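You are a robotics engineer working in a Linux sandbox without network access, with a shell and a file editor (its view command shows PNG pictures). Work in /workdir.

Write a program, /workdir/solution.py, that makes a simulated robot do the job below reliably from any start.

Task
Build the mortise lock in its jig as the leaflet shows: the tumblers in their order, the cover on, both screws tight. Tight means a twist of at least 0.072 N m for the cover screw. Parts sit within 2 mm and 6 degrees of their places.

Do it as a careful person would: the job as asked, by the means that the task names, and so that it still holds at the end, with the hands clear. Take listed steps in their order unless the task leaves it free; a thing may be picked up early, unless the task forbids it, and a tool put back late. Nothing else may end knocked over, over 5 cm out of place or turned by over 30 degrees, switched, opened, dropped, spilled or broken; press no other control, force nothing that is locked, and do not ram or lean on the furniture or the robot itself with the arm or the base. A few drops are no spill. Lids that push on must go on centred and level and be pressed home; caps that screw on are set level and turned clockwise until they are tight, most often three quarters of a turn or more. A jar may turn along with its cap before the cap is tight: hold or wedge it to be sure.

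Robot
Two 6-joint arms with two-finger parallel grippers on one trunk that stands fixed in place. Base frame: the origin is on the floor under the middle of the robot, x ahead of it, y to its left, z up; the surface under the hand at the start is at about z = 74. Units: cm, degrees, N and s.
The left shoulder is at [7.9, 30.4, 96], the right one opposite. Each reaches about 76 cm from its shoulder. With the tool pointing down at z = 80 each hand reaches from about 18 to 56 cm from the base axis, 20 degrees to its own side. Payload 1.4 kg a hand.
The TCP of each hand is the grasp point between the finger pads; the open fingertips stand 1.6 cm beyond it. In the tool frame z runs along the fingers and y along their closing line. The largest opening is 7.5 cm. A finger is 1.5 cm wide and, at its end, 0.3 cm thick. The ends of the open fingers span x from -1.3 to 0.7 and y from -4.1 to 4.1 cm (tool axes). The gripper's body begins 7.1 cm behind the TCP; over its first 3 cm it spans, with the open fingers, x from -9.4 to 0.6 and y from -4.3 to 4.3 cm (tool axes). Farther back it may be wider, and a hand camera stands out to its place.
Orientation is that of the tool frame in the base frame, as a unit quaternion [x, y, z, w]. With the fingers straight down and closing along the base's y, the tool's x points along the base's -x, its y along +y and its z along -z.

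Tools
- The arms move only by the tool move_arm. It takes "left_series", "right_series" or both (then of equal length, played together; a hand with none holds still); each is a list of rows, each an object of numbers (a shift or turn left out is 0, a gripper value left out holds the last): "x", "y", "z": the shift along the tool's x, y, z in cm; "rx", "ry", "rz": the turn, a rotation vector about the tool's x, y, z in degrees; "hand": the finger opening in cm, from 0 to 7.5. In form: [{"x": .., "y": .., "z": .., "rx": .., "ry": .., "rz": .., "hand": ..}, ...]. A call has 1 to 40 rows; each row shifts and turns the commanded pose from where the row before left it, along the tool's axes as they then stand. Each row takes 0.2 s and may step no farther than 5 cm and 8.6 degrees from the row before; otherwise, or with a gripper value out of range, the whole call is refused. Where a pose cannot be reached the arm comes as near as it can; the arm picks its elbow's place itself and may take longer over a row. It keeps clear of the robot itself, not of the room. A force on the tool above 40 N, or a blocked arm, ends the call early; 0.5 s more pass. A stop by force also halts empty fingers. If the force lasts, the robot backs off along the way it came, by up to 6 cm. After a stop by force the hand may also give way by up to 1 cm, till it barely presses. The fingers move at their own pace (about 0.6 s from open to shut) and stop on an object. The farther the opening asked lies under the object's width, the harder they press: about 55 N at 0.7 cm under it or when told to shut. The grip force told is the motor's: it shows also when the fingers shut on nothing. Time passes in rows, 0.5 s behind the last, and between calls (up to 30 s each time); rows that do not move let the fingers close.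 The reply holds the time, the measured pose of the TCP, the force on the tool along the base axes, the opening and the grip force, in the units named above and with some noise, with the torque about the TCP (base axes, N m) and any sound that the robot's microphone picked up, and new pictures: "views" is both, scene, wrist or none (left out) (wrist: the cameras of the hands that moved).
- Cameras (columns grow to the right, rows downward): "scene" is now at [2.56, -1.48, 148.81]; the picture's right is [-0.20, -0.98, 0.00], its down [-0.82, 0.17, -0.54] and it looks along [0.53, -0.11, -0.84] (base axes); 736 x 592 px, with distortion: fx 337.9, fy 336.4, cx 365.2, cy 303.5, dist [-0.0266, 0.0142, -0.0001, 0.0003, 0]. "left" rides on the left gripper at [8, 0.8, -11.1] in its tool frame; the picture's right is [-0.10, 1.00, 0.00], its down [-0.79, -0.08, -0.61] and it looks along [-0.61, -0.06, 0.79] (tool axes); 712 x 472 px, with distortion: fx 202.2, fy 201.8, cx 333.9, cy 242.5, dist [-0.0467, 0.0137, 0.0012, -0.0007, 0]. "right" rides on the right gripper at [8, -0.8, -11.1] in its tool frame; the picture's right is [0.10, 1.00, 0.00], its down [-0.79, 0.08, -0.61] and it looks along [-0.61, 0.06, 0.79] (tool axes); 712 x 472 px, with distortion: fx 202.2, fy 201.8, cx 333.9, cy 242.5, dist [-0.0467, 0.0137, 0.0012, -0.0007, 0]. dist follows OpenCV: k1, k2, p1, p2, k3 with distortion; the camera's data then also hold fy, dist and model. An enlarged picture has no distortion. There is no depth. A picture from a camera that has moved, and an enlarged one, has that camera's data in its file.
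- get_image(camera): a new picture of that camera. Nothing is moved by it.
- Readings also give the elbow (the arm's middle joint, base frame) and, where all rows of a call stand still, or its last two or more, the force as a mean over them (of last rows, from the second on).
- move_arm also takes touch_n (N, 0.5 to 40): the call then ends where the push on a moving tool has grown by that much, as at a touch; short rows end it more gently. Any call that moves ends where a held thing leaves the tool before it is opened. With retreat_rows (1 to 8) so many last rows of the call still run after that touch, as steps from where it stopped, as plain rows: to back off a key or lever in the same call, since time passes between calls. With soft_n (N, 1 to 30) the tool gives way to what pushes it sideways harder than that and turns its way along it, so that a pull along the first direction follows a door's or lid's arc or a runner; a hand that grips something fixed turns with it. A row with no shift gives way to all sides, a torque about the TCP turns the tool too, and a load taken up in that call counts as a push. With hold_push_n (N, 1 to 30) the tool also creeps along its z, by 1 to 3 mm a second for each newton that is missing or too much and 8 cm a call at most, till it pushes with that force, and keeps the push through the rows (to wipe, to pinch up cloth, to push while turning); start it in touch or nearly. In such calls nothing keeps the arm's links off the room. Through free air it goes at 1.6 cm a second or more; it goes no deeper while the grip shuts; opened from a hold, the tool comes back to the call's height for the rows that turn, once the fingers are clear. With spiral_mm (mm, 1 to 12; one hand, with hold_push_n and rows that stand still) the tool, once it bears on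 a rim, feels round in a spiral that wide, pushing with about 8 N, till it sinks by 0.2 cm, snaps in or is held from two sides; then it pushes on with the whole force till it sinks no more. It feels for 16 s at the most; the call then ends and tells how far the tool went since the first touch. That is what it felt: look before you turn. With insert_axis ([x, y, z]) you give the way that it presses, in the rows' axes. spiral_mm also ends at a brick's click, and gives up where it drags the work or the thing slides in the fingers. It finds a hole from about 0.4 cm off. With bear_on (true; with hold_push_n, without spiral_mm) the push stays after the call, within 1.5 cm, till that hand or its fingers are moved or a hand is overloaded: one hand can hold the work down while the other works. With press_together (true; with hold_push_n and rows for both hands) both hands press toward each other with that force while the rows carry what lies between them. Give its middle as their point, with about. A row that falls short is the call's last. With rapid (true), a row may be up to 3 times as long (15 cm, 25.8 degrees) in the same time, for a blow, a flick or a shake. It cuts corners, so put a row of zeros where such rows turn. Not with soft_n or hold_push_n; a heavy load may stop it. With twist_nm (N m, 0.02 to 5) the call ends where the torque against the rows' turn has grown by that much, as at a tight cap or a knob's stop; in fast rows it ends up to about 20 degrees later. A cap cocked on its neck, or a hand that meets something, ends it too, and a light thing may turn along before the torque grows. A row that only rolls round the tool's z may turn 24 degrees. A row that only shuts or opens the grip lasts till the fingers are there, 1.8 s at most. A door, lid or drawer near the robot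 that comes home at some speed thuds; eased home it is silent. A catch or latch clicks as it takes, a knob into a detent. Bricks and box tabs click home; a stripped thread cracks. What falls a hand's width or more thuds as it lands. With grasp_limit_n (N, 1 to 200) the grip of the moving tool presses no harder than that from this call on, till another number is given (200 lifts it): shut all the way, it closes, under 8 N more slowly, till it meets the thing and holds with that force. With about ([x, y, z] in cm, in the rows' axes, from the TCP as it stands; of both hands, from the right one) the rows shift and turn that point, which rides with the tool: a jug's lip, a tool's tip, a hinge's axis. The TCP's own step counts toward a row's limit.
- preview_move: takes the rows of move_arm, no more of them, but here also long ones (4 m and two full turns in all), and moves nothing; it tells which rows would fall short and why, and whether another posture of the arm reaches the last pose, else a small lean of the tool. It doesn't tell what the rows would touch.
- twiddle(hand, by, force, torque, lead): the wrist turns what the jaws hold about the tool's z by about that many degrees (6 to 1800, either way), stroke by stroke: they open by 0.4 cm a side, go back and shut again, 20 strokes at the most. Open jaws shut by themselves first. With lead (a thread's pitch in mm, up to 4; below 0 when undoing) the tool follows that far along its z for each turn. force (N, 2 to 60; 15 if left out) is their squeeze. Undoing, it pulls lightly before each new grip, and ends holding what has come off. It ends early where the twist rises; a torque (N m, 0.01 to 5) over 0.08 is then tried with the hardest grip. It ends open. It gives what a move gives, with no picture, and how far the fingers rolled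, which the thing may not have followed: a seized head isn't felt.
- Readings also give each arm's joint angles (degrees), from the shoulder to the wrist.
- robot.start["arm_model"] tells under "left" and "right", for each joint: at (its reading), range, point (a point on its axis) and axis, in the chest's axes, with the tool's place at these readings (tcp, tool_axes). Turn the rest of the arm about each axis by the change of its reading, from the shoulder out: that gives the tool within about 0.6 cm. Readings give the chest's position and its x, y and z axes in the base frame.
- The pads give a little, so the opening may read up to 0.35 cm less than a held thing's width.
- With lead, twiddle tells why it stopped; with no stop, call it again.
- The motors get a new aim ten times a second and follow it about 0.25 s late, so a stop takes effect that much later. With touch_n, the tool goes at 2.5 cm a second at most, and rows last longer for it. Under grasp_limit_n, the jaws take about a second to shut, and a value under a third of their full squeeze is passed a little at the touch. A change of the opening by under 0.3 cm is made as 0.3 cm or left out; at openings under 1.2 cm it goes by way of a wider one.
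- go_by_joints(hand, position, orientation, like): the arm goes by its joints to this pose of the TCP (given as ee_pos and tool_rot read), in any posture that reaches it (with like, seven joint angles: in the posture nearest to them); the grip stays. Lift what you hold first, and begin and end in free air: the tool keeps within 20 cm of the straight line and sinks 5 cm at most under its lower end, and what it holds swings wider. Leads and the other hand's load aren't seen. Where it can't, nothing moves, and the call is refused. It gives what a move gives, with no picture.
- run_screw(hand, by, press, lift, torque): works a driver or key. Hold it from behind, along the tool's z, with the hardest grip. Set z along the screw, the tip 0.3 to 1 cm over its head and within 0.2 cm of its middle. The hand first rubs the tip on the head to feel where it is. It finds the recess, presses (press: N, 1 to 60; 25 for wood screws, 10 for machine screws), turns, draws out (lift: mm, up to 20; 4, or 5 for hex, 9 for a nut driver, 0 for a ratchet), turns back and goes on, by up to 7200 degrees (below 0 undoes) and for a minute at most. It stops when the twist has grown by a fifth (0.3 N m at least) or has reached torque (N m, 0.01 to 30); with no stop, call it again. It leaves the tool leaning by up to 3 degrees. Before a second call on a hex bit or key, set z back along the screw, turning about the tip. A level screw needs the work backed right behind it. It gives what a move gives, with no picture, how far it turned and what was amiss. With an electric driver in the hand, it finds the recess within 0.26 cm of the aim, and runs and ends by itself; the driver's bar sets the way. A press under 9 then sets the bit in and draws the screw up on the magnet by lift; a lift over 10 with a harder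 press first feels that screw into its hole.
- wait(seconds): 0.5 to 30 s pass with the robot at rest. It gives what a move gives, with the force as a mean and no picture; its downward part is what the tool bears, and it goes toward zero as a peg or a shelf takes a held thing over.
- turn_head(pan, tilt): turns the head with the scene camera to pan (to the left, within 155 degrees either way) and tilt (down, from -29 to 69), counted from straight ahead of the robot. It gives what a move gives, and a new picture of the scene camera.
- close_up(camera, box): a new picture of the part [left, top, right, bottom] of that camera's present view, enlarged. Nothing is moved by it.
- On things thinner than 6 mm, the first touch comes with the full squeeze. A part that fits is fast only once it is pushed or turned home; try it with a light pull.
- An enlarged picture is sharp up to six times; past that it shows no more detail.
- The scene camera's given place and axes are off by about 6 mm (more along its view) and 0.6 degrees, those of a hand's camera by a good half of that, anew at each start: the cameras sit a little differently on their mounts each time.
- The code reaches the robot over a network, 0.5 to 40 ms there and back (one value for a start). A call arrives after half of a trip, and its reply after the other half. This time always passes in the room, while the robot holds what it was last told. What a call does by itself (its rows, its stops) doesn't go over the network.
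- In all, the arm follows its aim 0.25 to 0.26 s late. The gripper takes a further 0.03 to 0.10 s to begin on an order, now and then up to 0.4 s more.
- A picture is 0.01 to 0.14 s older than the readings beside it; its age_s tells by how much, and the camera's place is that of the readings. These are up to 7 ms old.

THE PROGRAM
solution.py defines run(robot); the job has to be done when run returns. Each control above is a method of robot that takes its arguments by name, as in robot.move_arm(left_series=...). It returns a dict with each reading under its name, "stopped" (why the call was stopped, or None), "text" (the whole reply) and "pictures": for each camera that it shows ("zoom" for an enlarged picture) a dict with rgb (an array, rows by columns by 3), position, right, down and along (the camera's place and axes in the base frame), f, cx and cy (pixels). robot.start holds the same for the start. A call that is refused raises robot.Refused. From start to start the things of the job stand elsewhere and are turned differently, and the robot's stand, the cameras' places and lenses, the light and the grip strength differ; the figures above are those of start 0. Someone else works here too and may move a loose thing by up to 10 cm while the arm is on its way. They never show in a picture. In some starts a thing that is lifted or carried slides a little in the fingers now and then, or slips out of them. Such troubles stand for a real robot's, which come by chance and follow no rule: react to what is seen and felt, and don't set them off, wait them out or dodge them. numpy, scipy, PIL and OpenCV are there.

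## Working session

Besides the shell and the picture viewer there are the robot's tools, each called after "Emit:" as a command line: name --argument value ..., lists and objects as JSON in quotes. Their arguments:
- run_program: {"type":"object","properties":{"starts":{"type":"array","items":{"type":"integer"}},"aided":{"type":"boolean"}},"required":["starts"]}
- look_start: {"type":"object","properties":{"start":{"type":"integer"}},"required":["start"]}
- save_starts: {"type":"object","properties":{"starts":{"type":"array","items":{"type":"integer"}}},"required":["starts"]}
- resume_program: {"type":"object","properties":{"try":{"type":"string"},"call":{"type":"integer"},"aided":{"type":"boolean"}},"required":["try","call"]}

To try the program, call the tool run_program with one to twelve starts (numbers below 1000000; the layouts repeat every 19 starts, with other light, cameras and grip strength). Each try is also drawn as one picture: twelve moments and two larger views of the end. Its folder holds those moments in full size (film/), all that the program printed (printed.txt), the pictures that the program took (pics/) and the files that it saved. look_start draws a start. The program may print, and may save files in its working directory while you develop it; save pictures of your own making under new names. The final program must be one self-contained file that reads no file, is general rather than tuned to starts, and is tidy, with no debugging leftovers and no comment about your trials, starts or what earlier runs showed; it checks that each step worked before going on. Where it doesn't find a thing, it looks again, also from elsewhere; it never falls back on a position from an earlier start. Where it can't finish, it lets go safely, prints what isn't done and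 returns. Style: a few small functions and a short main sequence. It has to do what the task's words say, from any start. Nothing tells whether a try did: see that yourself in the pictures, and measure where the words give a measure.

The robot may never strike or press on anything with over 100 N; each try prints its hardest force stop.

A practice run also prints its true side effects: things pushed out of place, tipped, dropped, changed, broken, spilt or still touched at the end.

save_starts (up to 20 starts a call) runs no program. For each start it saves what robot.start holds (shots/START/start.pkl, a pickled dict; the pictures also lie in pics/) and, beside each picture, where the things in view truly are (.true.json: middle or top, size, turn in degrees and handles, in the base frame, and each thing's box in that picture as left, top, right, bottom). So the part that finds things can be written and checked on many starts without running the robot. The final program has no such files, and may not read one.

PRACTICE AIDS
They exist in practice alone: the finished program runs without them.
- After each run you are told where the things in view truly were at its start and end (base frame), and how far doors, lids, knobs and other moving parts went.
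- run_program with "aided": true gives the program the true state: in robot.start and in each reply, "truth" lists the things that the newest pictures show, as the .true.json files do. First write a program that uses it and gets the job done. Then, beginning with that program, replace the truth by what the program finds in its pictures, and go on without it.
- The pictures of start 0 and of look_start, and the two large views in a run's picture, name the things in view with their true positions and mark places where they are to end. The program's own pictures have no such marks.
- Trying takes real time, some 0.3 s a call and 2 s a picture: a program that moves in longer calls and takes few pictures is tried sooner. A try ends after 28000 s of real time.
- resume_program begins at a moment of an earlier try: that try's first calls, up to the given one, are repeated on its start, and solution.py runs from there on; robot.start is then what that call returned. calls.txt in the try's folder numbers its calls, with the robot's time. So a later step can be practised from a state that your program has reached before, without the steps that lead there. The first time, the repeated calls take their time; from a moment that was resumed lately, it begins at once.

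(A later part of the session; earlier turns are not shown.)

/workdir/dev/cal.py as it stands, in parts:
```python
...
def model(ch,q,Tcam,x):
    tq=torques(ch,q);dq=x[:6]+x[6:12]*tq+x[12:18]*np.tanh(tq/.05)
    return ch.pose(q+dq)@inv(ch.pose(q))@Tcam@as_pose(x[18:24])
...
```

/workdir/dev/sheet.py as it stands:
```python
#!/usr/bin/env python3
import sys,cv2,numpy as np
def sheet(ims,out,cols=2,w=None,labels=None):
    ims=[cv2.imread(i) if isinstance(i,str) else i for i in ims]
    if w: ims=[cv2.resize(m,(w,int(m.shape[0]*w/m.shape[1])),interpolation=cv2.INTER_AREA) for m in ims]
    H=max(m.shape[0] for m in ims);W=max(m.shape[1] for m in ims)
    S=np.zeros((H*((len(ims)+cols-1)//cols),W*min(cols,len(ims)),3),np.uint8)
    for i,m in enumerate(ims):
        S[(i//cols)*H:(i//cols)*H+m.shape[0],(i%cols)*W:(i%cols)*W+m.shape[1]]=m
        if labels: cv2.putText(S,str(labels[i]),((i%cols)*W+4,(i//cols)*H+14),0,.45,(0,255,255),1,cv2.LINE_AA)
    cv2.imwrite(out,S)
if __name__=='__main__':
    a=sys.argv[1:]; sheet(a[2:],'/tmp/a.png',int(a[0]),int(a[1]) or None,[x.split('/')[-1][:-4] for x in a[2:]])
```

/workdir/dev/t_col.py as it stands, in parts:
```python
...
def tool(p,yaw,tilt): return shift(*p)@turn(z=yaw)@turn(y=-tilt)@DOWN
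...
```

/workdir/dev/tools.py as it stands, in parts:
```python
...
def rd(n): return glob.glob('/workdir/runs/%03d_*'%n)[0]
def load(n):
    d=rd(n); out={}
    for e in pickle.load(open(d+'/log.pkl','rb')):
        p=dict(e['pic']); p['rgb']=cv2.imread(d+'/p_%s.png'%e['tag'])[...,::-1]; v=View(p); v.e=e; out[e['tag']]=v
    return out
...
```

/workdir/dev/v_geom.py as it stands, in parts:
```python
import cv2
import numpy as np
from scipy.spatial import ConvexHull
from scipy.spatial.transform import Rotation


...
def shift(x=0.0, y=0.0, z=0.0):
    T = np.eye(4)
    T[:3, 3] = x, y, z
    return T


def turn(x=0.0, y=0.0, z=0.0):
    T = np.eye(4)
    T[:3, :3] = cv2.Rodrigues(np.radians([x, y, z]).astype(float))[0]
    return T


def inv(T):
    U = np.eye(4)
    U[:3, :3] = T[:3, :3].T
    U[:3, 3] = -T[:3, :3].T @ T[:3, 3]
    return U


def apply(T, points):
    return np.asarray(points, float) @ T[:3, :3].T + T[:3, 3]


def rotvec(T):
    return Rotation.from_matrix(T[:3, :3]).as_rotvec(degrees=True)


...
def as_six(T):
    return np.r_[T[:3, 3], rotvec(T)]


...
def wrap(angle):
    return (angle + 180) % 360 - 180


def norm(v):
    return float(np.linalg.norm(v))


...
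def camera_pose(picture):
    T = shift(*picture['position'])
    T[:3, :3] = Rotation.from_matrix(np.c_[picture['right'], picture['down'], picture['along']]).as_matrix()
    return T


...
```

```bash
cd /workdir/runs/006_start7; python3 ../../dev/sheet.py 2 712 p_g*.png
```

```text
(no output)
```

View /tmp/a.png

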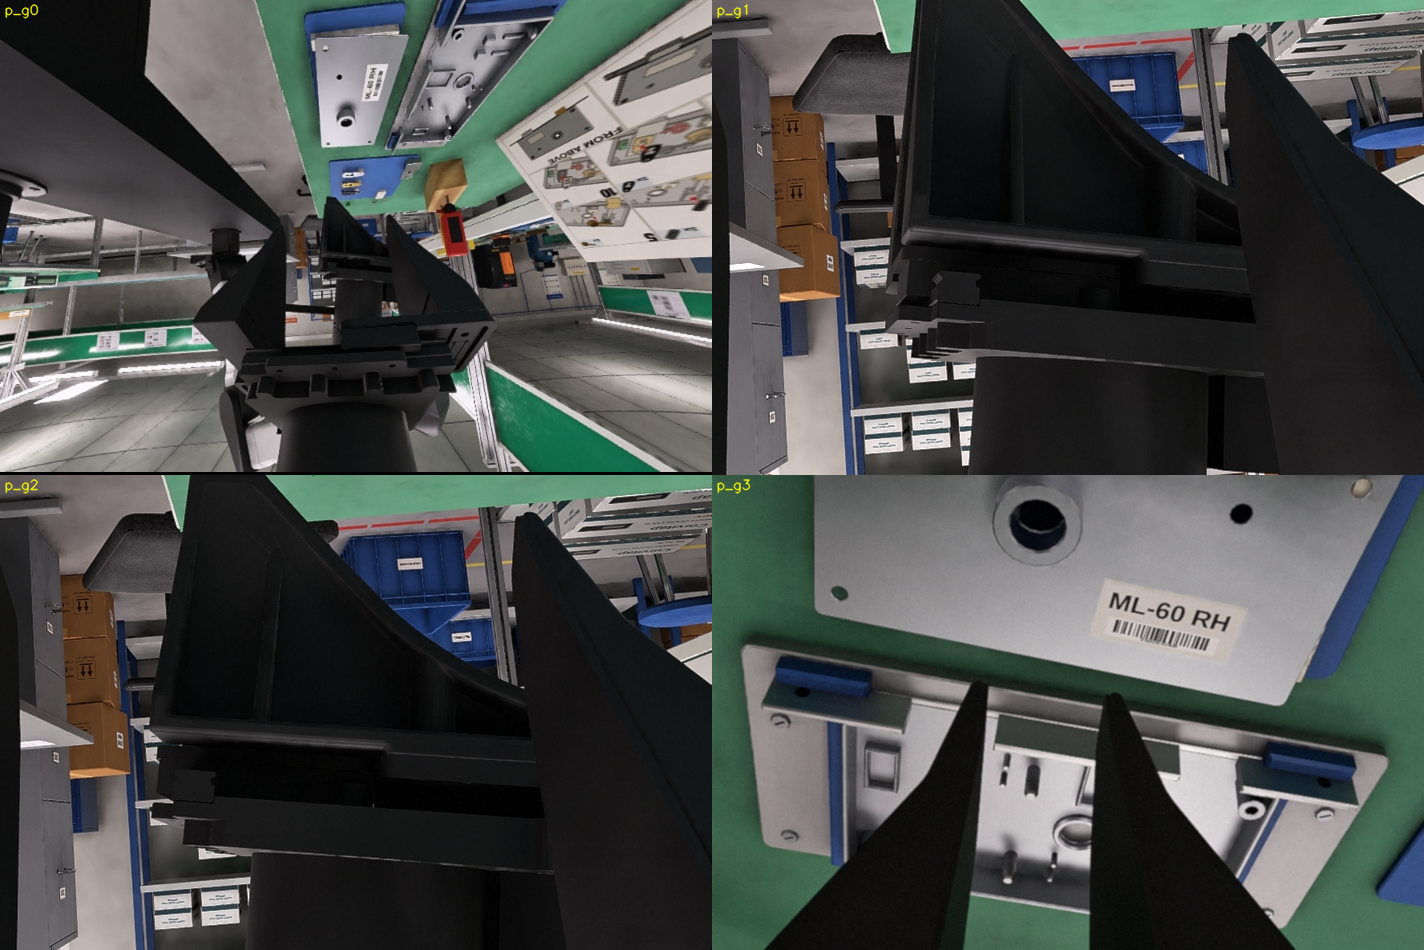

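```bash
cd /workdir/runs; sed -n '/^def run/,$p' 008_start7/solution.py; tail -n 70 008_start7/printed.txt | cut -c1-150; sed -n '/^def run/,$p' 009_start7/solution.py; tail -n 60 009_start7/printed.txt | cut -c1-170
```

```text
def run(robot):
    rng=np.random.default_rng(0);rec=[]
    a=Arm(robot,'right');B=shift(50,-6,82)@turn(y=-25)@DOWN
    a.goto(shift(-8,-8,10)@B);a.goto(B)
    d=np.array([.3,.8,.7,.5,.3,.3])
    def log(m,T,q): rec.append((m,T,q,a.T.copy(),a.chain.solve(a.T,a.q),a.r['clock']))
    for m in('same','rand','dsame','drand','slow'):
        for i in range(10):
            T=shift(*rng.uniform(-.25,.25,3)*(m[-4:]!='same'))@B;q=a.chain.solve(T,a.q)
            if m[0]!='d':
                up=a.chain.solve(shift(z=1.2)@T,q)-q;s=np.where(up<0,1,-1);s[[0,4,5]]=1
                back=-s*np.maximum(abs(up),.5);n=8 if m=='slow' else 3
                qs=[q+back-s*d]*2+[q+back*(1-k/n)+s*d for k in range(1,n+1)]+[q+s*d]*1
            else:
                qs=[q+d*amp*(-1)**k for k,amp in enumerate(np.linspace(2.0,.5,10))]+[q]
            a.send(qs);log(m,T,q)
            if i<3:
                for k in range(2): a.note(robot.wait(seconds=.5));log('  w',T,q)
    pickle.dump(rec,open('rec.pkl','wb'))
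Traceback (most recent call last):
  File "solution.py", line 287, in run
    a.send(qs);log(m,T,q)
    ~~~~~~^^^^
  File "solution.py", line 263, in send
    for i in range(0,len(rows),40): s.note(s.robot.move_arm(**{s.side+'_series':rows[i:i+40]},**k))
                                           ~~~~~~~~~~~~~~~~^^^^^^^^^^^^^^^^^^^^^^^^^^^^^^^^^^^^^^^
Refused: row 2 steps farther than a row can; nothing moved
def run(robot):
    rng=np.random.default_rng(0);rec=[]
    a=Arm(robot,'right');B=shift(50,-6,82)@turn(y=-25)@DOWN
    a.goto(shift(-8,-8,10)@B);a.goto(B)
    d=np.array([.3,.8,.7,.5,.3,.3])
    def log(m,T,q): rec.append((m,T,q,a.T.copy(),a.chain.solve(a.T,a.q),a.r['clock']))
    for m in('same','rand','dsame','drand','slow'):
        for i in range(10):
            T=shift(*rng.uniform(-.25,.25,3)*(m[-4:]!='same'))@B;q=a.chain.solve(T,a.q)
            if m[0]!='d':
                up=a.chain.solve(shift(z=1.2)@T,q)-q;s=np.where(up<0,1,-1);s[[0,4,5]]=1
                back=-s*np.maximum(abs(up),.5);n=8 if m=='slow' else 3
                qs=[q+back-s*d]*2+[q+back*(1-k/n)+s*d for k in range(1,n+1)]+[q+s*d]*1
            else:
                qs=[q+d*[1,1,-1,1,1,1]*amp*(-1)**k for k,amp in enumerate(np.linspace(2.0,.5,10))]+[q]
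            a.send(qs);log(m,T,q)
            if i<3:
                for k in range(2): a.note(robot.wait(seconds=.5));log('  w',T,q)
    pickle.dump(rec,open('rec.pkl','wb'))
```

```bash
cd /workdir/dev; cat > /tmp/r.py <<'E'
import sys; sys.path.insert(0,'/workdir/dev')
from tools import *
np.set_printoptions(precision=2)
rec=pickle.load(open(rd(9)+'/rec.pkl','rb'))
for m,T,q,U,qq,c in rec:
    if m.strip()!='w': print(m,U[:3,3]-T[:3,3],qq-q,round(c,1))
r=pickle.load(open(rd(6)+'/rec.pkl','rb'))
print(r[0][1]['text'])
E
python3 /tmp/r.py | awk 'NR%2==1 || NR>50'
```

```text
same [-0.16 -0.08 -0.08] [-0.02  0.01  0.08  0.31 -0.12 -0.07] 8.1
same [-0.18 -0.04 -0.12] [-0.01 -0.37  0.96 -0.67 -0.24 -0.09] 15.7
same [-0.18 -0.08  0.  ] [-0.04 -0.37  0.63 -0.19 -0.26 -0.33] 21.2
same [-0.1  -0.01  0.09] [-0.01 -0.2   0.11  0.17 -0.23 -0.2 ] 24.7
same [-0.16 -0.14 -0.07] [-0.1  -0.2   0.47 -0.04 -0.19 -0.15] 28.2
rand [-0.03 -0.1   0.04] [-0.08 -0.04 -0.07  0.3  -0.04 -0.17] 31.7
rand [-0.02 -0.08 -0.01] [-0.1  -0.01 -0.    0.14 -0.14 -0.18] 39.3
rand [-0.1  -0.06 -0.07] [-0.11  0.04  0.01  0.22 -0.37 -0.24] 44.8
rand [-0.11 -0.08 -0.09] [-0.11  0.01  0.13  0.11 -0.4  -0.36] 48.3
rand [-0.07 -0.04 -0.15] [-0.1   0.19 -0.07  0.16 -0.35 -0.12] 51.8
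dsame [-0.06 -0.18 -0.1 ] [-0.15  0.16 -0.14  0.4  -0.09 -0.32] 56.3
dsame [-0.14 -0.15 -0.09] [-0.09  0.11 -0.1   0.52 -0.12 -0.24] 65.9
dsame [-0.13 -0.07 -0.01] [ 0.01  0.07 -0.21  0.57 -0.05 -0.28] 73.5
dsame [-0.06 -0.04  0.  ] [-0.04  0.19 -0.43  0.62 -0.17 -0.31] 78.9
dsame [-0.07  0.04  0.11] [ 0.03  0.26 -0.85  1.08 -0.19 -0.23] 84.4
drand [-0.04  0.02 -0.05] [ 0.01  0.33 -0.58  0.65 -0.13 -0.16] 89.9
drand [-0.13 -0.07 -0.11] [ 0.01  0.38 -0.57  0.93  0.02  0.2 ] 99.5
drand [-0.1   0.05  0.09] [ 0.12 -0.02 -0.22  0.45  0.02 -0.1 ] 107.0
drand [-0.03  0.   -0.23] [-0.01  0.48 -0.42  0.34 -0.12 -0.06] 112.5
drand [-0.12  0.13  0.05] [ 0.18  0.25 -0.66  0.85 -0.05  0.12] 118.0
slow [-0.09  0.08  0.02] [ 0.04  0.38 -0.85  1.02 -0.35 -0.19] 123.5
slow [-0.13  0.26 -0.04] [ 0.3   0.3  -0.51  0.51 -0.07  0.11] 133.1
slow [-0.16  0.19 -0.13] [ 0.26  0.59 -0.91  1.02 -0.04  0.11] 140.7
slow [-0.32  0.16 -0.68] [ 0.3   1.16 -0.75  0.84 -0.03  0.33] 146.1
slow [-0.07  0.33 -0.17] [ 0.29  0.78 -1.12  0.87 -0.12  0.48] 151.6
clock: 3.0
left_ee_pos: [28.18, 43.8, 96.08]
left_tool_rot: [-0.003, 1.0, 0.004, -0.003]
left_ft_force: [-0.4, -0.2, -0.5]
left_ft_torque: [0.0, -0.01, 0.02]
left_gripper_width: 7.49
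left_gripper_force: 0.0
left_joint angles: [-27.1, 6.2, 0.0, 102.5, 71.4, 90.6, -26.8]
left_elbow: [10.29, 32.2, 122.2]
right_ee_pos: [39.5, -20.18, 94.85]
right_tool_rot: [-0.003, 0.978, -0.001, 0.209]
right_ft_force: [-2.0, -2.0, -1.4]
right_ft_torque: [0.04, 0.06, 0.05]
right_gripper_width: 7.49
right_gripper_force: 0.0
right_joint angles: [17.8, 5.3, 0.0, 106.8, 44.9, 97.2, 16.0]
right_elbow: [10.22, -28.6, 122.29]
right joints allow a turn about the tool's z of: [100.0, -140.0]
chest position: [-0.01, 0.0, 96.02]
chest axes: [[1.0, 0.0, 0.0], [0.0, 1.0, 0.0], [0.0, 0.0, 1.0]]
head pan, tilt: [-3.3, 53.1]
```

```bash
cd /workdir/dev; cat > /tmp/r.py <<'E'
import sys; sys.path.insert(0,'/workdir/dev')
from tools import *
exec(open('t_arm.py').read())
np.set_printoptions(precision=2)
for s in (0,7):
  st=pickle.load(open('../shots/%d/start.pkl'%s,'rb'))
  for k,v in st['arm_model']['right'].items(): print(k,v)
print(st['arm_model']['left']['point'])
for s in range(0,19,3):
  st=pickle.load(open('../shots/%d/start.pkl'%s,'rb'))
  for h in('left','right'):
    T=shift(*st[h+'_ee_pos']);T[:3,:3]=Rotation.from_quat(st[h+'_tool_rot']).as_matrix();p=st['pictures'][h]
    print(s,h,as_six(inv(T)@camera_pose(p)),p['f'],p['cx'],p['cy'],p['rgb'].shape,T[:3,3])
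print(st.keys(),p.keys())
E
python3 /tmp/r.py
```

```text
at [-1.97, 3.68, 0.0, 92.23, 83.94, 89.35, -2.75]
range [[-148.0, 173.0], [-88.0, 118.0], [0.0, 0.0], [2.0, 175.0], [-88.0, 88.0], [2.0, 178.0], [-118.0, 118.0]]
point [[6.0, -30.0, -4.09], [8.0, -30.07, 0.0], [8.0, -30.07, 0.0], [9.69, -30.12, 26.35], [34.67, -30.98, 29.79], [38.63, -31.12, 22.4], [34.7, -30.95, 18.86]]
axis [[0.0, 0.0, 1.0], [0.0343, 0.9994, 0.0], [0.0, 0.0, 0.0], [0.0343, 0.9994, 0.0], [0.0343, 0.9994, 0.0], [-0.9994, 0.0343, -0.0027], [0.0031, 0.0113, -0.9999]]
slides [False, False, False, False, False, False, False]
tcp [30.34, -30.86, 5.75]
tool_axes [[-0.9999, -0.0136, -0.0032], [-0.0136, 0.9998, 0.0112], [0.0031, 0.0113, -0.9999]]
at [-39.23, 4.47, 0.0, 92.13, 82.95, 90.35, -38.97]
range [[-148.0, 173.0], [-88.0, 118.0], [0.0, 0.0], [2.0, 175.0], [-88.0, 88.0], [2.0, 178.0], [-118.0, 118.0]]
point [[6.0, -30.0, -4.09], [7.55, -31.26, 0.0], [7.55, -31.26, 0.0], [9.15, -32.57, 26.32], [28.53, -48.39, 29.46], [31.63, -50.93, 22.09], [28.58, -48.47, 18.53]]
axis [[0.0, 0.0, 1.0], [0.6325, 0.7746, 0.0], [0.0, 0.0, 0.0], [0.6325, 0.7746, 0.0], [0.6325, 0.7746, 0.0], [-0.7746, 0.6325, -0.0077], [0.002, -0.0097, -1.0]]
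slides [False, False, False, False, False, False, False]
tcp [24.21, -48.57, 5.42]
tool_axes [[-1.0, 0.0045, -0.0021], [0.0046, 0.9999, -0.0096], [0.002, -0.0097, -1.0]]
[[6.0, 30.0, -4.09], [7.78, 30.91, 0.0], [7.78, 30.91, 0.0], [10.32, 32.21, 26.25], [32.69, 43.67, 24.09], [36.2, 45.46, 16.69], [32.66, 43.7, 13.16]]
0 left [  8.08   0.8  -11.05 -28.31 -31.36  91.82] 202.2 333.9 242.5 (472, 712, 3) [31.03 36.99 96.22]
0 right [  8.02  -0.87 -11.09 -30.55 -27.62  81.15] 202.2 333.9 242.5 (472, 712, 3) [ 30.36 -30.85 101.74]
3 left [  8.08   0.76 -11.07 -28.43 -31.44  91.75] 202.2 333.9 242.5 (472, 712, 3) [28.38 43.05 96.08]
3 right [  7.97  -0.85 -11.08 -30.54 -27.74  81.16] 202.2 333.9 242.5 (472, 712, 3) [ 32.11 -22.88  96.33]
6 left [  8.08   0.72 -11.1  -28.53 -31.24  91.69] 202.2 333.9 242.5 (472, 712, 3) [30.41 13.08 99.98]
6 right [  7.93  -0.81 -11.08 -30.63 -27.65  81.14] 202.2 333.9 242.5 (472, 712, 3) [ 31.46 -10.75  96.39]
9 left [  8.08   0.74 -11.08 -28.47 -31.38  91.74] 202.2 333.9 242.5 (472, 712, 3) [ 26.84   4.72 100.12]
9 right [  7.96  -0.85 -11.09 -30.66 -27.73  81.14] 202.2 333.9 242.5 (472, 712, 3) [ 35.12 -25.48  96.33]
12 left [  8.06   0.83 -11.09 -28.37 -31.4   91.89] 202.2 333.9 242.5 (472, 712, 3) [29.85 40.5  96.13]
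12 right [  8.12  -0.8  -11.06 -30.49 -27.71  81.16] 202.2 333.9 242.5 (472, 712, 3) [ 32.82 -21.84  98.7 ]
15 left [  8.03   0.84 -11.06 -28.51 -31.5   91.69] 202.2 333.9 242.5 (472, 712, 3) [30.01 39.96 96.23]
15 right [  8.13  -0.8  -11.06 -30.63 -27.81  81.03] 202.2 333.9 242.5 (472, 712, 3) [ 31.35 -24.08 100.66]
18 left [  8.04   0.78 -11.06 -28.54 -31.38  91.75] 202.2 333.9 242.5 (472, 712, 3) [31.95  9.88 96.44]
18 right [  8.04  -0.71 -11.09 -30.63 -27.68  81.12] 202.2 333.9 242.5 (472, 712, 3) [ 30.46 -13.48  96.31]
dict_keys(['stopped', 'text', 'clock', 'left_ee_pos', 'left_tool_rot', 'left_ft_force', 'left_ft_torque', 'left_gripper_width', 'left_gripper_force', 'left_joint angles', 'left_elbow', 'right_ee_pos', 'right_tool_rot', 'right_ft_force', 'right_ft_torque', 'right_gripper_width', 'right_gripper_force', 'right_joint angles', 'right_elbow', 'chest position', 'chest axes', 'head pan, tilt', 'pictures', 'arm_model']) dict_keys(['position', 'right', 'down', 'along', 'f', 'cx', 'cy', 'fy', 'dist', 'model', 'age_s', 'rgb'])
```

```bash
cd /workdir/dev; cat > /tmp/r2.py <<'E'
import sys; sys.path.insert(0,'/workdir/dev')
from tools import *
for s in range(19):
    T={}
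    for f in glob.glob('../shots/%d/pics/*.true.json'%s):
        for t in json.load(open(f))['things']: T[(t['name'],tuple(t['centre']))]=t
    print(s,' | '.join('%s %.0f,%.0f,%.1f y%.0f%s'%(''.join(w[:3] for w in t['name'].split()[-2:]),*t['centre'],t['yaw'],' t%d'%t['tilt'] if t.get('tilt',0) else '') for t in T.values() if 'black' not in t['name'] and 'steel' not in t['name'] and 'board' not in t['name']))
E
python3 /tmp/r2.py
```

```text
0 latbol 52,31,74.8 y-113 | bolspr 43,10,75.1 y-90 t9 | spifol 33,9,75.6 y60 | retroc 51,7,74.7 y31 | thrcam 39,6,75.2 y-104 | clumot 34,-2,74.7 y178 | dea 51,-64,74.8 y-40 | bratum 33,-40,75.4 y-92 | bolswi 30,-57,74.7 y-27 | morcov 29,-20,76.1 y73 t5 | covscr 27,-37,74.6 y-178 t101 | covscr 45,-40,74.8 y-82 t80 | croscr 58,-42,89.9 y-88
1 latbol 49,18,74.8 y-23 | bolspr 38,20,75.1 y-90 t9 | spifol 20,17,75.1 y12 | retroc 28,37,74.7 y41 | thrcam 40,26,75.2 y-89 | clumot 34,16,75.2 y-132 | dea 38,-28,75.2 y180 | bratum 29,-32,75.4 y-90 | bolswi 19,-37,74.7 y-123 | morcov 26,-17,76.2 y112 | covscr 29,-41,74.9 y-76 t79 | covscr 45,-24,74.3 y-163 t80 | croscr 55,-28,89.9 y-56
2 latbol 61,18,75.2 y1 | bolspr 55,22,75.1 y-83 t10 | spifol 44,5,75.1 y41 | retroc 54,30,75.2 y-171 | thrcam 34,26,74.7 y-21 | clumot 36,19,74.7 y64 | dea 56,-28,75.2 y42 | bratum 46,-34,75.4 y-86 | bolswi 36,-42,74.7 y22 | morcov 39,-10,76.2 y99 | covscr 58,-37,74.9 y115 t79 | plares 39,-9,74.7 y-88 | morcas 55,-5,76.0 y-90
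3 latbol 36,38,74.8 y-95 | bolspr 45,20,75.1 y-89 t9 | spifol 42,28,75.6 y-12 | retroc 43,9,74.6 y-7 t90 | thrcam 38,6,74.7 y109 | clumot 48,38,74.7 y1 | dea 47,-24,75.2 y46 | bratum 36,-32,75.4 y-90 | bolswi 44,-51,74.7 y-45 | morcov 33,-13,76.1 y65 t5 | covscr 30,-28,74.6 y134 t102 | covscr 37,-51,74.3 y-23 t80 | plares 36,-6,74.7 y-105
4 latbol 37,40,74.8 y39 | bolspr 48,20,75.1 y-90 t9 | spifol 66,6,75.1 y168 | retroc 35,-18,74.7 y54 | thrcam 49,24,75.2 y164 | clumot 41,-16,74.7 y140 | dea 54,-31,75.2 y2 | bratum 41,-34,75.4 y-89 | bolswi 32,-32,74.7 y-131 | morcov 35,0,76.2 y-94 | covscr 38,-25,74.9 y-108 t79 | covscr 28,-20,74.3 y-172 t80 | plares 36,-5,74.7 y-90
5 latbol 58,10,74.8 y-19 | bolspr 48,15,75.1 y-90 t9 | spifol 58,31,75.1 y50 | retroc 54,21,75.1 y155 t12 | thrcam 36,9,75.2 y-71 | clumot 31,6,74.7 y-39 | dea 34,-43,75.1 y-4 t12 | bratum 41,-37,75.4 y-91 | bolswi 47,-58,74.7 y-104 | morcov 37,-9,76.2 y89 | covscr 35,-32,74.6 y141 t101 | croscr 65,-36,89.9 y-63 | plares 37,-6,74.7 y-92
6 latbol 32,52,74.8 y-171 | bolspr 43,30,75.1 y-90 t9 | spifol 42,26,75.6 y-52 | retroc 52,32,74.7 y14 | thrcam 26,19,74.7 y-50 | clumot 46,36,75.2 y31 | dea 48,-21,75.2 y1 | bratum 35,-28,75.4 y-82 | bolswi 33,-42,75.0 y37 t22 | morcov 29,2,76.2 y-87 | covscr 49,-39,74.6 y-132 t99 | covscr 43,-26,74.8 y23 t80 | plares 29,2,74.7 y-87
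7 latbol 61,27,74.8 y165 | bolspr 48,20,75.1 y-90 t9 | spifol 32,24,75.1 y69 | retroc 39,42,74.7 y-121 | thrcam 54,39,74.7 y-45 | clumot 30,9,74.7 y163 | dea 53,-27,75.2 y-170 | bratum 39,-32,75.4 y-90 | bolswi 39,-49,74.7 y166 | morcov 37,-6,76.2 y88 | covscr 48,-49,74.3 y88 t80 | covscr 52,-48,74.3 y-146 t80
8 latbol 46,18,75.2 y78 | bolspr 43,10,75.1 y-90 t9 | spifol 29,28,75.1 y61 | retroc 30,-1,74.7 y-160 | thrcam 50,8,74.7 y-117 | clumot 33,7,75.2 y-12 | dea 44,-46,75.2 y96 | bratum 34,-43,75.4 y-89 | bolswi 48,-59,74.7 y-52 | morcov 26,-23,75.7 y-91 t6 | covscr 24,-42,74.3 y-163 t80 | covscr 45,-66,74.3 y73 t80 | plares 30,-13,74.7 y-94
9 latbol 59,32,75.1 y-99 t19 | bolspr 55,18,75.1 y-106 t9 | spifol 44,17,75.6 y128 | retroc 35,32,74.7 y-117 | thrcam 35,27,74.7 y-109 | clumot 43,44,74.7 y160 | dea 53,-52,74.8 y95 | bolswi 53,-36,75.2 y6 | morcov 37,-27,76.3 y-98 t1 | covscr 28,-38,74.3 y-171 t80 | covscr 44,-58,74.3 y-119 t80 | plares 36,-5,74.7 y-90 | morcas 50,-5,76.0 y-90
10 latbol 50,38,75.0 y105 t4 | bolspr 50,23,75.1 y-99 t9 | spifol 38,9,75.1 y25 | retroc 37,27,75.2 y-166 | thrcam 64,27,74.7 y-13 | clumot 56,19,75.0 y118 t13 | dea 37,-48,75.1 y-99 t4 | bratum 44,-34,75.4 y-103 | bolswi 33,-41,74.7 y174 | morcov 40,-10,76.0 y-73 t8 | covscr 58,-38,74.7 y2 t109 | covscr 47,-44,74.8 y-51 t80 | plares 42,-3,74.7 y-97
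11 latbol 42,52,74.8 y70 | bolspr 47,28,75.1 y-88 t9 | spifol 57,34,75.1 y-38 | retroc 53,25,75.2 y142 | thrcam 30,33,74.7 y82 | clumot 44,44,74.7 y75 | dea 47,-15,75.2 y-75 | bratum 38,-24,75.4 y-85 | bolswi 37,-40,74.7 y146 | morcov 35,7,76.2 y74 | covscr 28,-10,74.3 y141 t80 | plares 37,4,74.7 y-105 | morcas 50,5,76.0 y-90
12 latbol 33,10,75.1 y-133 t6 | bolspr 48,16,75.1 y-91 t9 | spifol 66,-0,75.1 y-33 | retroc 50,21,75.2 y-143 | thrcam 60,35,74.7 y116 | clumot 55,26,75.0 y100 t15 | dea 50,-28,75.2 y115 | bratum 39,-36,75.4 y-90 | bolswi 29,-33,74.7 y-110 | morcov 37,-18,76.0 y98 t5 | covscr 48,-36,74.8 y93 t80 | covscr 35,-52,74.4 y-148 t79 | plares 36,-10,74.7 y-81
13 latbol 59,17,75.1 y-104 t4 | bolspr 50,19,75.1 y-84 t9 | spifol 37,20,75.6 y150 | retroc 46,30,75.2 y-129 | thrcam 63,29,74.7 y19 | clumot 46,24,75.2 y-177 | dea 54,-35,75.2 y-117 | bratum 43,-37,75.4 y-95 | bolswi 41,-58,74.7 y-94 | morcov 40,-7,76.2 y-85 | covscr 42,-19,74.3 y-12 t80 | covscr 49,-44,74.9 y4 t79 | plares 40,-7,74.7 y-85 | morcas 55,-10,76.0 y-90
14 latbol 50,6,75.2 y-108 t12 | bolspr 47,15,75.1 y-91 t10 | spifol 51,34,75.1 y-64 | retroc 40,13,75.2 y113 | thrcam 42,18,75.3 y-129 | clumot 34,3,74.7 y52 | dea 39,-58,74.8 y64 | bratum 40,-35,75.4 y-96 | bolswi 52,-31,75.2 y-140 | morcov 37,-10,76.2 y-89 | covscr 29,-19,74.3 y-74 t80 | covscr 51,-37,74.9 y-165 t79 | plares 37,-10,74.7 y-89
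15 latbol 44,30,75.2 y-49 | bolspr 53,20,75.1 y-84 t9 | spifol 29,27,75.1 y75 | retroc 55,-3,74.7 y-16 | thrcam 54,15,75.2 y-143 | clumot 57,3,74.7 y63 | dea 50,-34,75.2 y-177 | bratum 40,-38,75.4 y-87 | bolswi 48,-41,75.2 y-85 | morcov 33,-8,76.2 y-95 | covscr 38,-55,74.3 y91 t80 | plares 31,-10,74.7 y-94 | morcas 45,-10,76.0 y-90
16 latbol 36,39,74.8 y-97 | bolspr 56,19,75.1 y-91 t9 | spifol 39,10,75.1 y-91 | retroc 47,20,75.2 y131 | thrcam 36,19,74.7 y169 | clumot 52,22,75.2 y95 | dea 48,-26,75.2 y110 | bratum 37,-34,75.4 y-94 | bolswi 38,-17,74.7 y49 | morcov 36,-5,76.2 y-90 | covscr 30,-42,74.3 y107 t80 | covscr 28,-36,74.3 y-96 t80 | plares 36,-5,74.7 y-90
17 latbol 49,40,75.2 y-54 | bolspr 48,30,75.1 y-90 t9 | spifol 60,24,75.1 y-55 | retroc 31,30,74.7 y155 | thrcam 46,52,74.7 y-129 | clumot 54,34,75.1 y117 t18 | dea 30,-22,74.8 y-178 | bratum 39,-22,75.4 y-90 | bolswi 58,-29,74.7 y-109 | morcov 33,9,75.9 y106 t8 | covscr 51,-16,74.9 y-135 t79 | covscr 35,-44,74.3 y-133 t80 | plares 37,1,74.7 y-76 | morcas 50,5,76.0 y-90
18 latbol 48,38,75.1 y-37 t5 | bolspr 50,23,75.1 y-95 t9 | spifol 62,19,75.1 y167 | retroc 40,32,75.2 y-58 | thrcam 61,11,74.7 y71 | clumot 56,32,75.0 y-11 t23 | dea 59,-32,75.2 y-27 | bratum 47,-33,75.4 y-103 | bolswi 43,-20,74.7 y147 | morcov 40,-8,76.2 y96 | covscr 33,-24,74.3 y-138 t80 | covscr 35,-40,74.3 y-154 t80 | plares 40,-6,74.7 y-87
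```

```bash
cd /workdir/dev; python3 - <<'E'
s=open('v_geom.py').read()
s=s.replace('''def inv(T):
    U = np.eye(4)
    U[:3, :3] = T[:3, :3].T
    U[:3, 3] = -T[:3, :3].T @ T[:3, 3]
    return U


''','')
s=s.replace('''import numpy as np
''','''import numpy as np
from numpy.linalg import inv
from scipy.optimize import least_squares
''')
s=s.replace("return np.asarray(points, float) @ T[:3, :3].T + T[:3, 3]","return np.asarray(points, float) @ T[:3, :3].T + T[:3, 3]")
s=s.replace("Rotation.from_matrix(T[:3, :3]).as_rotvec(degrees=True)","Rotation.from_matrix(T[..., :3, :3]).as_rotvec(degrees=True)")
s=s.replace("np.r_[T[:3, 3], rotvec(T)]","np.concatenate([T[..., :3, 3], rotvec(T)], -1)")
open('v_geom.py','w').write(s)
E
cat > v_chain.py <<'E'


# ---------------------------------------------------------------- kinematics

DOWN = turn(y=180)


def tool_pose(point, yaw, tilt):
    """The tool with a level closing line, its camera behind it as it heads along yaw, its tip tilted forward."""
    return shift(*point) @ turn(z=yaw) @ turn(y=-tilt) @ DOWN


class Chain:
    """An arm's six joints. Every method takes stacks of joint angles or poses as well."""

    def __init__(self, model, chest):
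        self.at, limits, points, axes = (np.delete(np.array(model[key], float), 2, 0) for key in ('at', 'range', 'point', 'axis'))
        self.low, self.high = limits[:, 0] + [5, 5, 28, 5, 5, 5], limits[:, 1] - 5
        self.points, self.axes = points + chest, axes / np.linalg.norm(axes, axis=1)[:, None]
        self.tool = shift(*(np.array(model['tcp']) + chest))
        self.tool[:3, :3] = Rotation.from_matrix(np.array(model['tool_axes']).T).as_matrix()
        self.twists = np.zeros((6, 4, 4))
        self.twists[:, :3, :3] = np.cross(np.eye(3), self.axes[:, None])
        self.twists[:, :3, 3] = np.cross(self.points, self.axes)

    def links(self, q):
        a = np.radians(q - self.at)[..., None, None]
        M = np.eye(4) + np.sin(a) * self.twists + (1 - np.cos(a)) * (self.twists @ self.twists)
        for i in range(1, 6):
            M[..., i, :, :] = M[..., i - 1, :, :] @ M[..., i, :, :]
        return M

    def pose(self, q):
        return self.links(q)[..., 5, :, :] @ self.tool

    def joints(self, q):
        """The tool's pose, and each joint's axis and a point on it."""
        M = self.links(q)
        axes, points = ((M[..., :3, :3] @ v[..., None])[..., 0] for v in (self.axes, self.points))
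        return M[..., 5, :, :] @ self.tool, axes, points + M[..., :3, 3]

    def torques(self, q):
        """Roughly what the arm's own weight puts on each joint, in N m."""
        T, axes, p = self.joints(q)
        hand = (T @ [-3.5, 0, -11, 1])[..., None, :3]
        middles = np.concatenate([p[..., :1, :], (p[..., 1:4, :] + p[..., 2:5, :]) / 2, p[..., 5:, :], hand], -2)
        masses = np.triu(np.tile([0, 1.4, 1.0, 0.45, 0.4, 0.75], (6, 1)))
        levers = masses @ middles - masses.sum(1)[:, None] * p
        return (axes * np.cross(levers, [0, 0, -0.0981])).sum(-1)

    def solve(self, T, q=None):
        """Joint angles (near q, if given) that give the pose; NaN where it is out of reach."""
        if q is None:
            away = (T @ [-4.4, 0, -16.6, 1])[..., :2] - self.points[0, :2]
            heading = np.degrees(np.arctan2(away[..., 1], away[..., 0]))
            roll = wrap(heading - np.degrees(np.arctan2(-T[..., 0, 1], T[..., 1, 1])))
            q = np.stack(np.broadcast_arrays(heading, 35.0, 95.0, 40.0, 90.0, roll), -1)
        weight = np.array([1, 1, 1, 0.35, 0.35, 0.35])
        for _ in range(24):
            U, axes, points = self.joints(q)
            miss = np.concatenate([(T - U)[..., :3, 3], rotvec(T @ inv(U))], -1) * weight
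            if np.abs(miss).max() < 0.001:
                break
            J = np.concatenate([np.radians(np.cross(axes, U[..., None, :3, 3] - points)), axes], -1) * weight
            step = np.linalg.solve(J @ J.swapaxes(-1, -2) + 1e-4 * np.eye(6), J @ miss[..., None])[..., 0]
            q = np.clip(q + step / np.maximum(1, np.abs(step).max(-1, keepdims=True) / 25), self.low, self.high)
        return np.where(np.abs(miss).max(-1, keepdims=True) < 0.01, q, np.nan)
E
cat > /tmp/r.py <<'E'
import sys; sys.path.insert(0,'/workdir/dev')
from tools import *
exec(open('v_chain.py').read())
st=pickle.load(open('../shots/7/start.pkl','rb'))
ch=Chain(st['arm_model']['right'],np.array(st['chest position']))
rng=np.random.default_rng(0)
Q=rng.uniform([-60,0,35,-40,50,-110],[70,80,150,80,130,110],(2000,6))
T=ch.pose(Q);ok=(T[:,2,2]<-.6)&(T[:,2,3]>74)&(T[:,2,3]<100)&(T[:,0,3]>15);T=T[ok];Q=Q[ok]
t=time.time();S=ch.solve(T);print(len(T),time.time()-t,np.isnan(S[:,0]).sum(),(np.abs(S-Q).max(1)>1).sum())
t=time.time();S=ch.solve(T[0]);print(time.time()-t,S,Q[0],ch.torques(S))
for tilt in (0,10,20,30,40,45,50,-10,-20,-30):
  print(tilt,[ (lambda R,S:R[~np.isnan(S[:,0])][[0,-1]].tolist() if (~np.isnan(S[:,0])).any() else None)(np.arange(8,75.),ch.solve(np.array([tool_pose([6+r,-30,75.5],yaw,tilt) for r in np.arange(8,75.)]))) for yaw in (0,30,60,90,110,125)])
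E
python3 /tmp/r.py
```

```text
543 0.01170802116394043 0 0
0.0007805824279785156 [  18.863   58.358   97.52    72.207  115.269 -109.398] [  18.863   58.36    97.517   72.209  115.268 -109.398] [ 0.     9.445  2.167 -1.022 -0.195 -0.053]
0 [[8.0, 48.0], [9.0, 49.0], [10.0, 50.0], [12.0, 52.0], [13.0, 54.0], [15.0, 19.0]]
10 [[12.0, 52.0], [12.0, 52.0], [12.0, 52.0], [12.0, 52.0], [13.0, 52.0], None]
20 [[17.0, 57.0], [16.0, 56.0], [14.0, 54.0], [12.0, 52.0], [47.0, 51.0], None]
30 [[21.0, 61.0], [20.0, 60.0], [15.0, 56.0], [13.0, 52.0], None, None]
40 [[25.0, 65.0], [23.0, 63.0], [15.0, 58.0], [23.0, 51.0], None, None]
45 [[27.0, 66.0], [24.0, 65.0], [13.0, 59.0], [29.0, 51.0], None, None]
50 [[29.0, 68.0], [26.0, 66.0], [14.0, 60.0], [37.0, 50.0], None, None]
-10 [[8.0, 44.0], [8.0, 45.0], [8.0, 48.0], [10.0, 52.0], [13.0, 55.0], [16.0, 31.0]]
-20 [[8.0, 39.0], [8.0, 41.0], [8.0, 45.0], [8.0, 51.0], [10.0, 56.0], [16.0, 39.0]]
-30 [[8.0, 34.0], [8.0, 36.0], [8.0, 42.0], [8.0, 50.0], [8.0, 56.0], [8.0, 44.0]]
```

```bash
cd /workdir/dev; cat > /tmp/r.py <<'E'
import sys; sys.path.insert(0,'/workdir/dev')
from tools import *
exec(open('v_chain.py').read())
np.set_printoptions(precision=2)
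st=pickle.load(open('../shots/7/start.pkl','rb'))
ch=Chain(st['arm_model']['right'],np.array(st['chest position']))
r=pickle.load(open(rd(6)+'/rec.pkl','rb'))
P=np.array([e['right_ee_pos'] for c,e in r[1:]]);C=np.array([c[0] for c,e in r[1:]])
for ax in range(3):
    print('cmd',((C[32*ax:32*ax+33,ax]-C[0,ax])*10).round().astype(int).tolist())
    for k in range(3): print('xyz'[k],((P[32*ax:32*ax+33,k]-P[32*ax,k])*10).round(1).tolist())
rec=pickle.load(open(rd(9)+'/rec.pkl','rb'))
for m,T,q,U,qq,c in rec[:6]+rec[32:38]: print(m,U[:3,3]-T[:3,3],qq-q,round(c,1))
E
python3 /tmp/r.py; sed -n '/^def run/,$p' ../runs/007_start7/solution.py; tail -n 45 ../runs/007_start7/printed.txt | cut -c1-150
```

```text
cmd [0, 1, 2, 3, 4, 5, 6, 7, 8, 7, 6, 5, 4, 3, 2, 1, 0, -1, -2, -3, -4, -5, -6, -7, -8, -7, -6, -5, -4, -3, -2, -1, 0]
x [0.0, 2.0, 3.3, 5.1, 5.5, 6.9, 8.4, 9.3, 10.0, 10.5, 10.2, 10.3, 10.2, 9.4, 8.3, 5.9, 4.6, 3.0, 2.0, 1.3, -0.3, -1.6, -2.4, -3.8, -4.7, -4.7, -4.6, -4.5, -4.5, -3.6, -1.3, 0.7, 1.8]
y [0.0, 1.2, 1.8, 1.6, 2.6, 3.2, 3.5, 4.0, 4.9, 4.3, 4.7, 4.5, 4.6, 4.9, 4.5, 3.2, 2.9, 2.0, 1.6, 1.9, 1.2, 1.7, 2.2, 1.4, 1.7, 1.7, 1.7, 1.5, 1.6, 0.6, 2.6, 2.9, 4.7]
z [0.0, -0.1, 0.0, 0.7, -0.1, 0.7, 0.5, 0.7, 0.6, 0.8, 0.9, 0.9, 0.9, 0.3, -0.5, -2.7, -4.3, -5.5, -6.9, -7.2, -7.5, -8.1, -8.6, -7.8, -8.3, -8.5, -8.5, -8.4, -8.4, -8.1, -5.9, -4.4, -2.5]
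cmd [0, 1, 2, 3, 4, 5, 6, 7, 8, 7, 6, 5, 4, 3, 2, 1, 0, -1, -2, -3, -4, -5, -6, -7, -8, -7, -6, -5, -4, -3, -2, -1, 0]
x [0.0, 0.1, 1.6, 1.6, 1.7, 1.6, 1.7, 1.9, 2.0, 2.1, 2.2, 2.7, 2.5, 2.9, 2.8, 2.6, 2.7, 2.0, 0.7, 1.3, 1.2, 0.5, 0.8, 0.3, 0.2, 0.2, 0.0, -0.1, -0.1, -0.4, -0.6, -0.6, 0.1]
y [0.0, 0.4, 1.3, 1.4, 2.2, 2.2, 3.1, 4.3, 5.2, 5.1, 4.9, 3.9, 4.2, 3.4, 3.4, 2.3, 2.0, 0.8, 0.3, -1.8, -2.1, -3.8, -4.8, -6.9, -6.9, -7.0, -6.7, -6.4, -6.3, -5.6, -5.3, -4.8, -4.1]
z [0.0, 0.3, 2.3, 2.3, 2.8, 2.8, 3.5, 3.4, 3.3, 3.4, 3.4, 3.3, 3.3, 3.5, 3.3, 2.5, 2.5, 1.5, 0.3, -0.5, -0.9, -2.1, -1.9, -3.6, -3.9, -3.9, -3.9, -3.9, -3.6, -3.8, -3.7, -3.6, -2.8]
cmd [0, 1, 2, 3, 4, 5, 6, 7, 8, 7, 6, 5, 4, 3, 2, 1, 0, -1, -2, -3, -4, -5, -6, -7, -8, -7, -6, -5, -4, -3, -2, -1, 0]
x [0.0, 0.6, 1.7, 1.3, 0.8, 0.5, 0.1, -0.4, 0.1, 0.0, 0.0, 0.0, 0.0, 0.6, 0.6, 1.0, 1.5, 2.9, 3.0, 3.4, 4.8, 3.8, 3.5, 3.4, 3.8, 3.7, 3.7, 3.7, 3.7, 3.6, 3.1, 2.7, 2.6]
y [0.0, 0.4, 0.7, 0.5, 0.5, 0.4, 0.2, -0.1, 0.0, 0.1, 0.2, 0.3, 0.3, 0.5, 0.5, 0.9, 1.4, 2.2, 2.2, 2.7, 1.9, 2.8, 2.6, 2.6, 2.8, 2.8, 2.8, 2.8, 2.8, 2.8, 2.2, 2.1, 1.2]
z [0.0, 0.4, 2.2, 2.3, 2.2, 2.3, 2.7, 3.0, 4.2, 4.0, 3.9, 3.9, 4.0, 4.0, 4.1, 4.0, 4.1, 4.2, 3.9, 3.8, 3.5, 2.5, 1.8, 1.4, 0.9, 0.9, 1.0, 1.0, 1.0, 1.1, 0.9, 0.8, 0.9]
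same [-0.16 -0.08 -0.08] [-0.02  0.01  0.08  0.31 -0.12 -0.07] 8.1
  w [-0.17 -0.08 -0.08] [-0.01 -0.01  0.11  0.3  -0.12 -0.06] 9.1
  w [-0.18 -0.07 -0.09] [ 0.   -0.01  0.13  0.28 -0.11 -0.05] 10.1
same [-0.14 -0.11 -0.16] [-0.08 -0.05  0.42 -0.13 -0.19 -0.13] 11.9
  w [-0.14 -0.11 -0.16] [-0.04 -0.    0.32 -0.02 -0.07 -0.11] 12.9
  w [-0.15 -0.11 -0.17] [-0.04 -0.01  0.36 -0.05 -0.07 -0.11] 13.9
dsame [-0.06 -0.18 -0.1 ] [-0.15  0.16 -0.14  0.4  -0.09 -0.32] 56.3
  w [-0.06 -0.18 -0.09] [-0.15  0.15 -0.15  0.42 -0.09 -0.32] 57.3
  w [-0.06 -0.18 -0.09] [-0.15  0.15 -0.15  0.42 -0.09 -0.32] 58.4
dsame [-0.09 -0.14 -0.03] [-0.05  0.14 -0.28  0.62  0.03 -0.35] 61.1
  w [-0.08 -0.14 -0.01] [-0.04  0.06 -0.16  0.48  0.08 -0.36] 62.1
  w [-0.08 -0.14 -0.01] [-0.04  0.06 -0.16  0.48  0.08 -0.36] 63.2
def run(robot):
    rng=np.random.default_rng(0);rec=[]
    a=Arm(robot,'right');B=shift(50,-6,82)@turn(y=-25)@DOWN
    a.goto(shift(-8,-8,10)@B);a.goto(B)
    d=np.array([.3,.8,.7,.5,.3,.3])
    for m in('down2','down4','dither','dither1'):
        E=[];corr=np.zeros(3)
        for i in range(14):
            T=shift(*rng.uniform(-.25,.25,3))@B;q=a.chain.solve(T,a.q)
            if m.startswith('down'):
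                up=a.chain.solve(shift(z=.8)@T,q)-q;s=np.where(up<0,1,-1);s[[0,4,5]]=1
                back=-s*np.maximum(abs(up),.2);n=int(m[-1])
                qs=[q+back-s*d]*2+[q+back*(1-k/n)+s*d for k in range(1,n+1)]+[q+s*d]*2
            elif m=='dither':
                qs=[q+d*amp*(-1)**k for k,amp in enumerate(np.linspace(1.5,.6,6)) for _ in(0,1)]+[q]
            else:
                qs=[q+d*amp*(-1)**k for k,amp in enumerate(np.linspace(2.2,.5,10))]+[q]
            a.send(qs);E.append((a.T[:3,3]-T[:3,3])*10);rec.append((m,q,a.chain.solve(a.T,a.q)))
        E=np.array(E);Q=np.array([r[2]-r[1] for r in rec[-14:]]);print(m,'mean',E.mean(0),'sd',E.std(0),'q',Q.mean(0),Q.std(0),a.r['clock'])
down2 mean [-1.17  0.5  -0.98] sd [0.75 0.9  1.87] q [ 0.1  -0.11  0.44 -0.33 -0.04  0.07] [0.1  0.23 0.28 0.27 0.12 0.13] 30.7
down4 mean [-3.64  0.59 -1.71] sd [0.59 0.62 1.41] q [ 0.24 -0.15  0.59 -0.   -0.06  0.08] [0.09 0.19 0.28 0.25 0.12 0.12] 60.7
dither mean [-3.    0.36 -1.44] sd [0.51 0.62 1.24] q [ 0.16 -0.12  0.47  0.03 -0.12  0.07] [0.06 0.15 0.13 0.12 0.09 0.09] 104.9
Traceback (most recent call last):
  File "solution.py", line 289, in run
    a.send(qs);E.append((a.T[:3,3]-T[:3,3])*10);rec.append((m,q,a.chain.solve(a.T,a.q)))
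    ~~~~~~^^^^
  File "solution.py", line 263, in send
    for i in range(0,len(rows),40): s.note(s.robot.move_arm(**{s.side+'_series':rows[i:i+40]},**k))
                                           ~~~~~~~~~~~~~~~~^^^^^^^^^^^^^^^^^^^^^^^^^^^^^^^^^^^^^^^
Refused: row 2 steps farther than a row can; nothing moved
```

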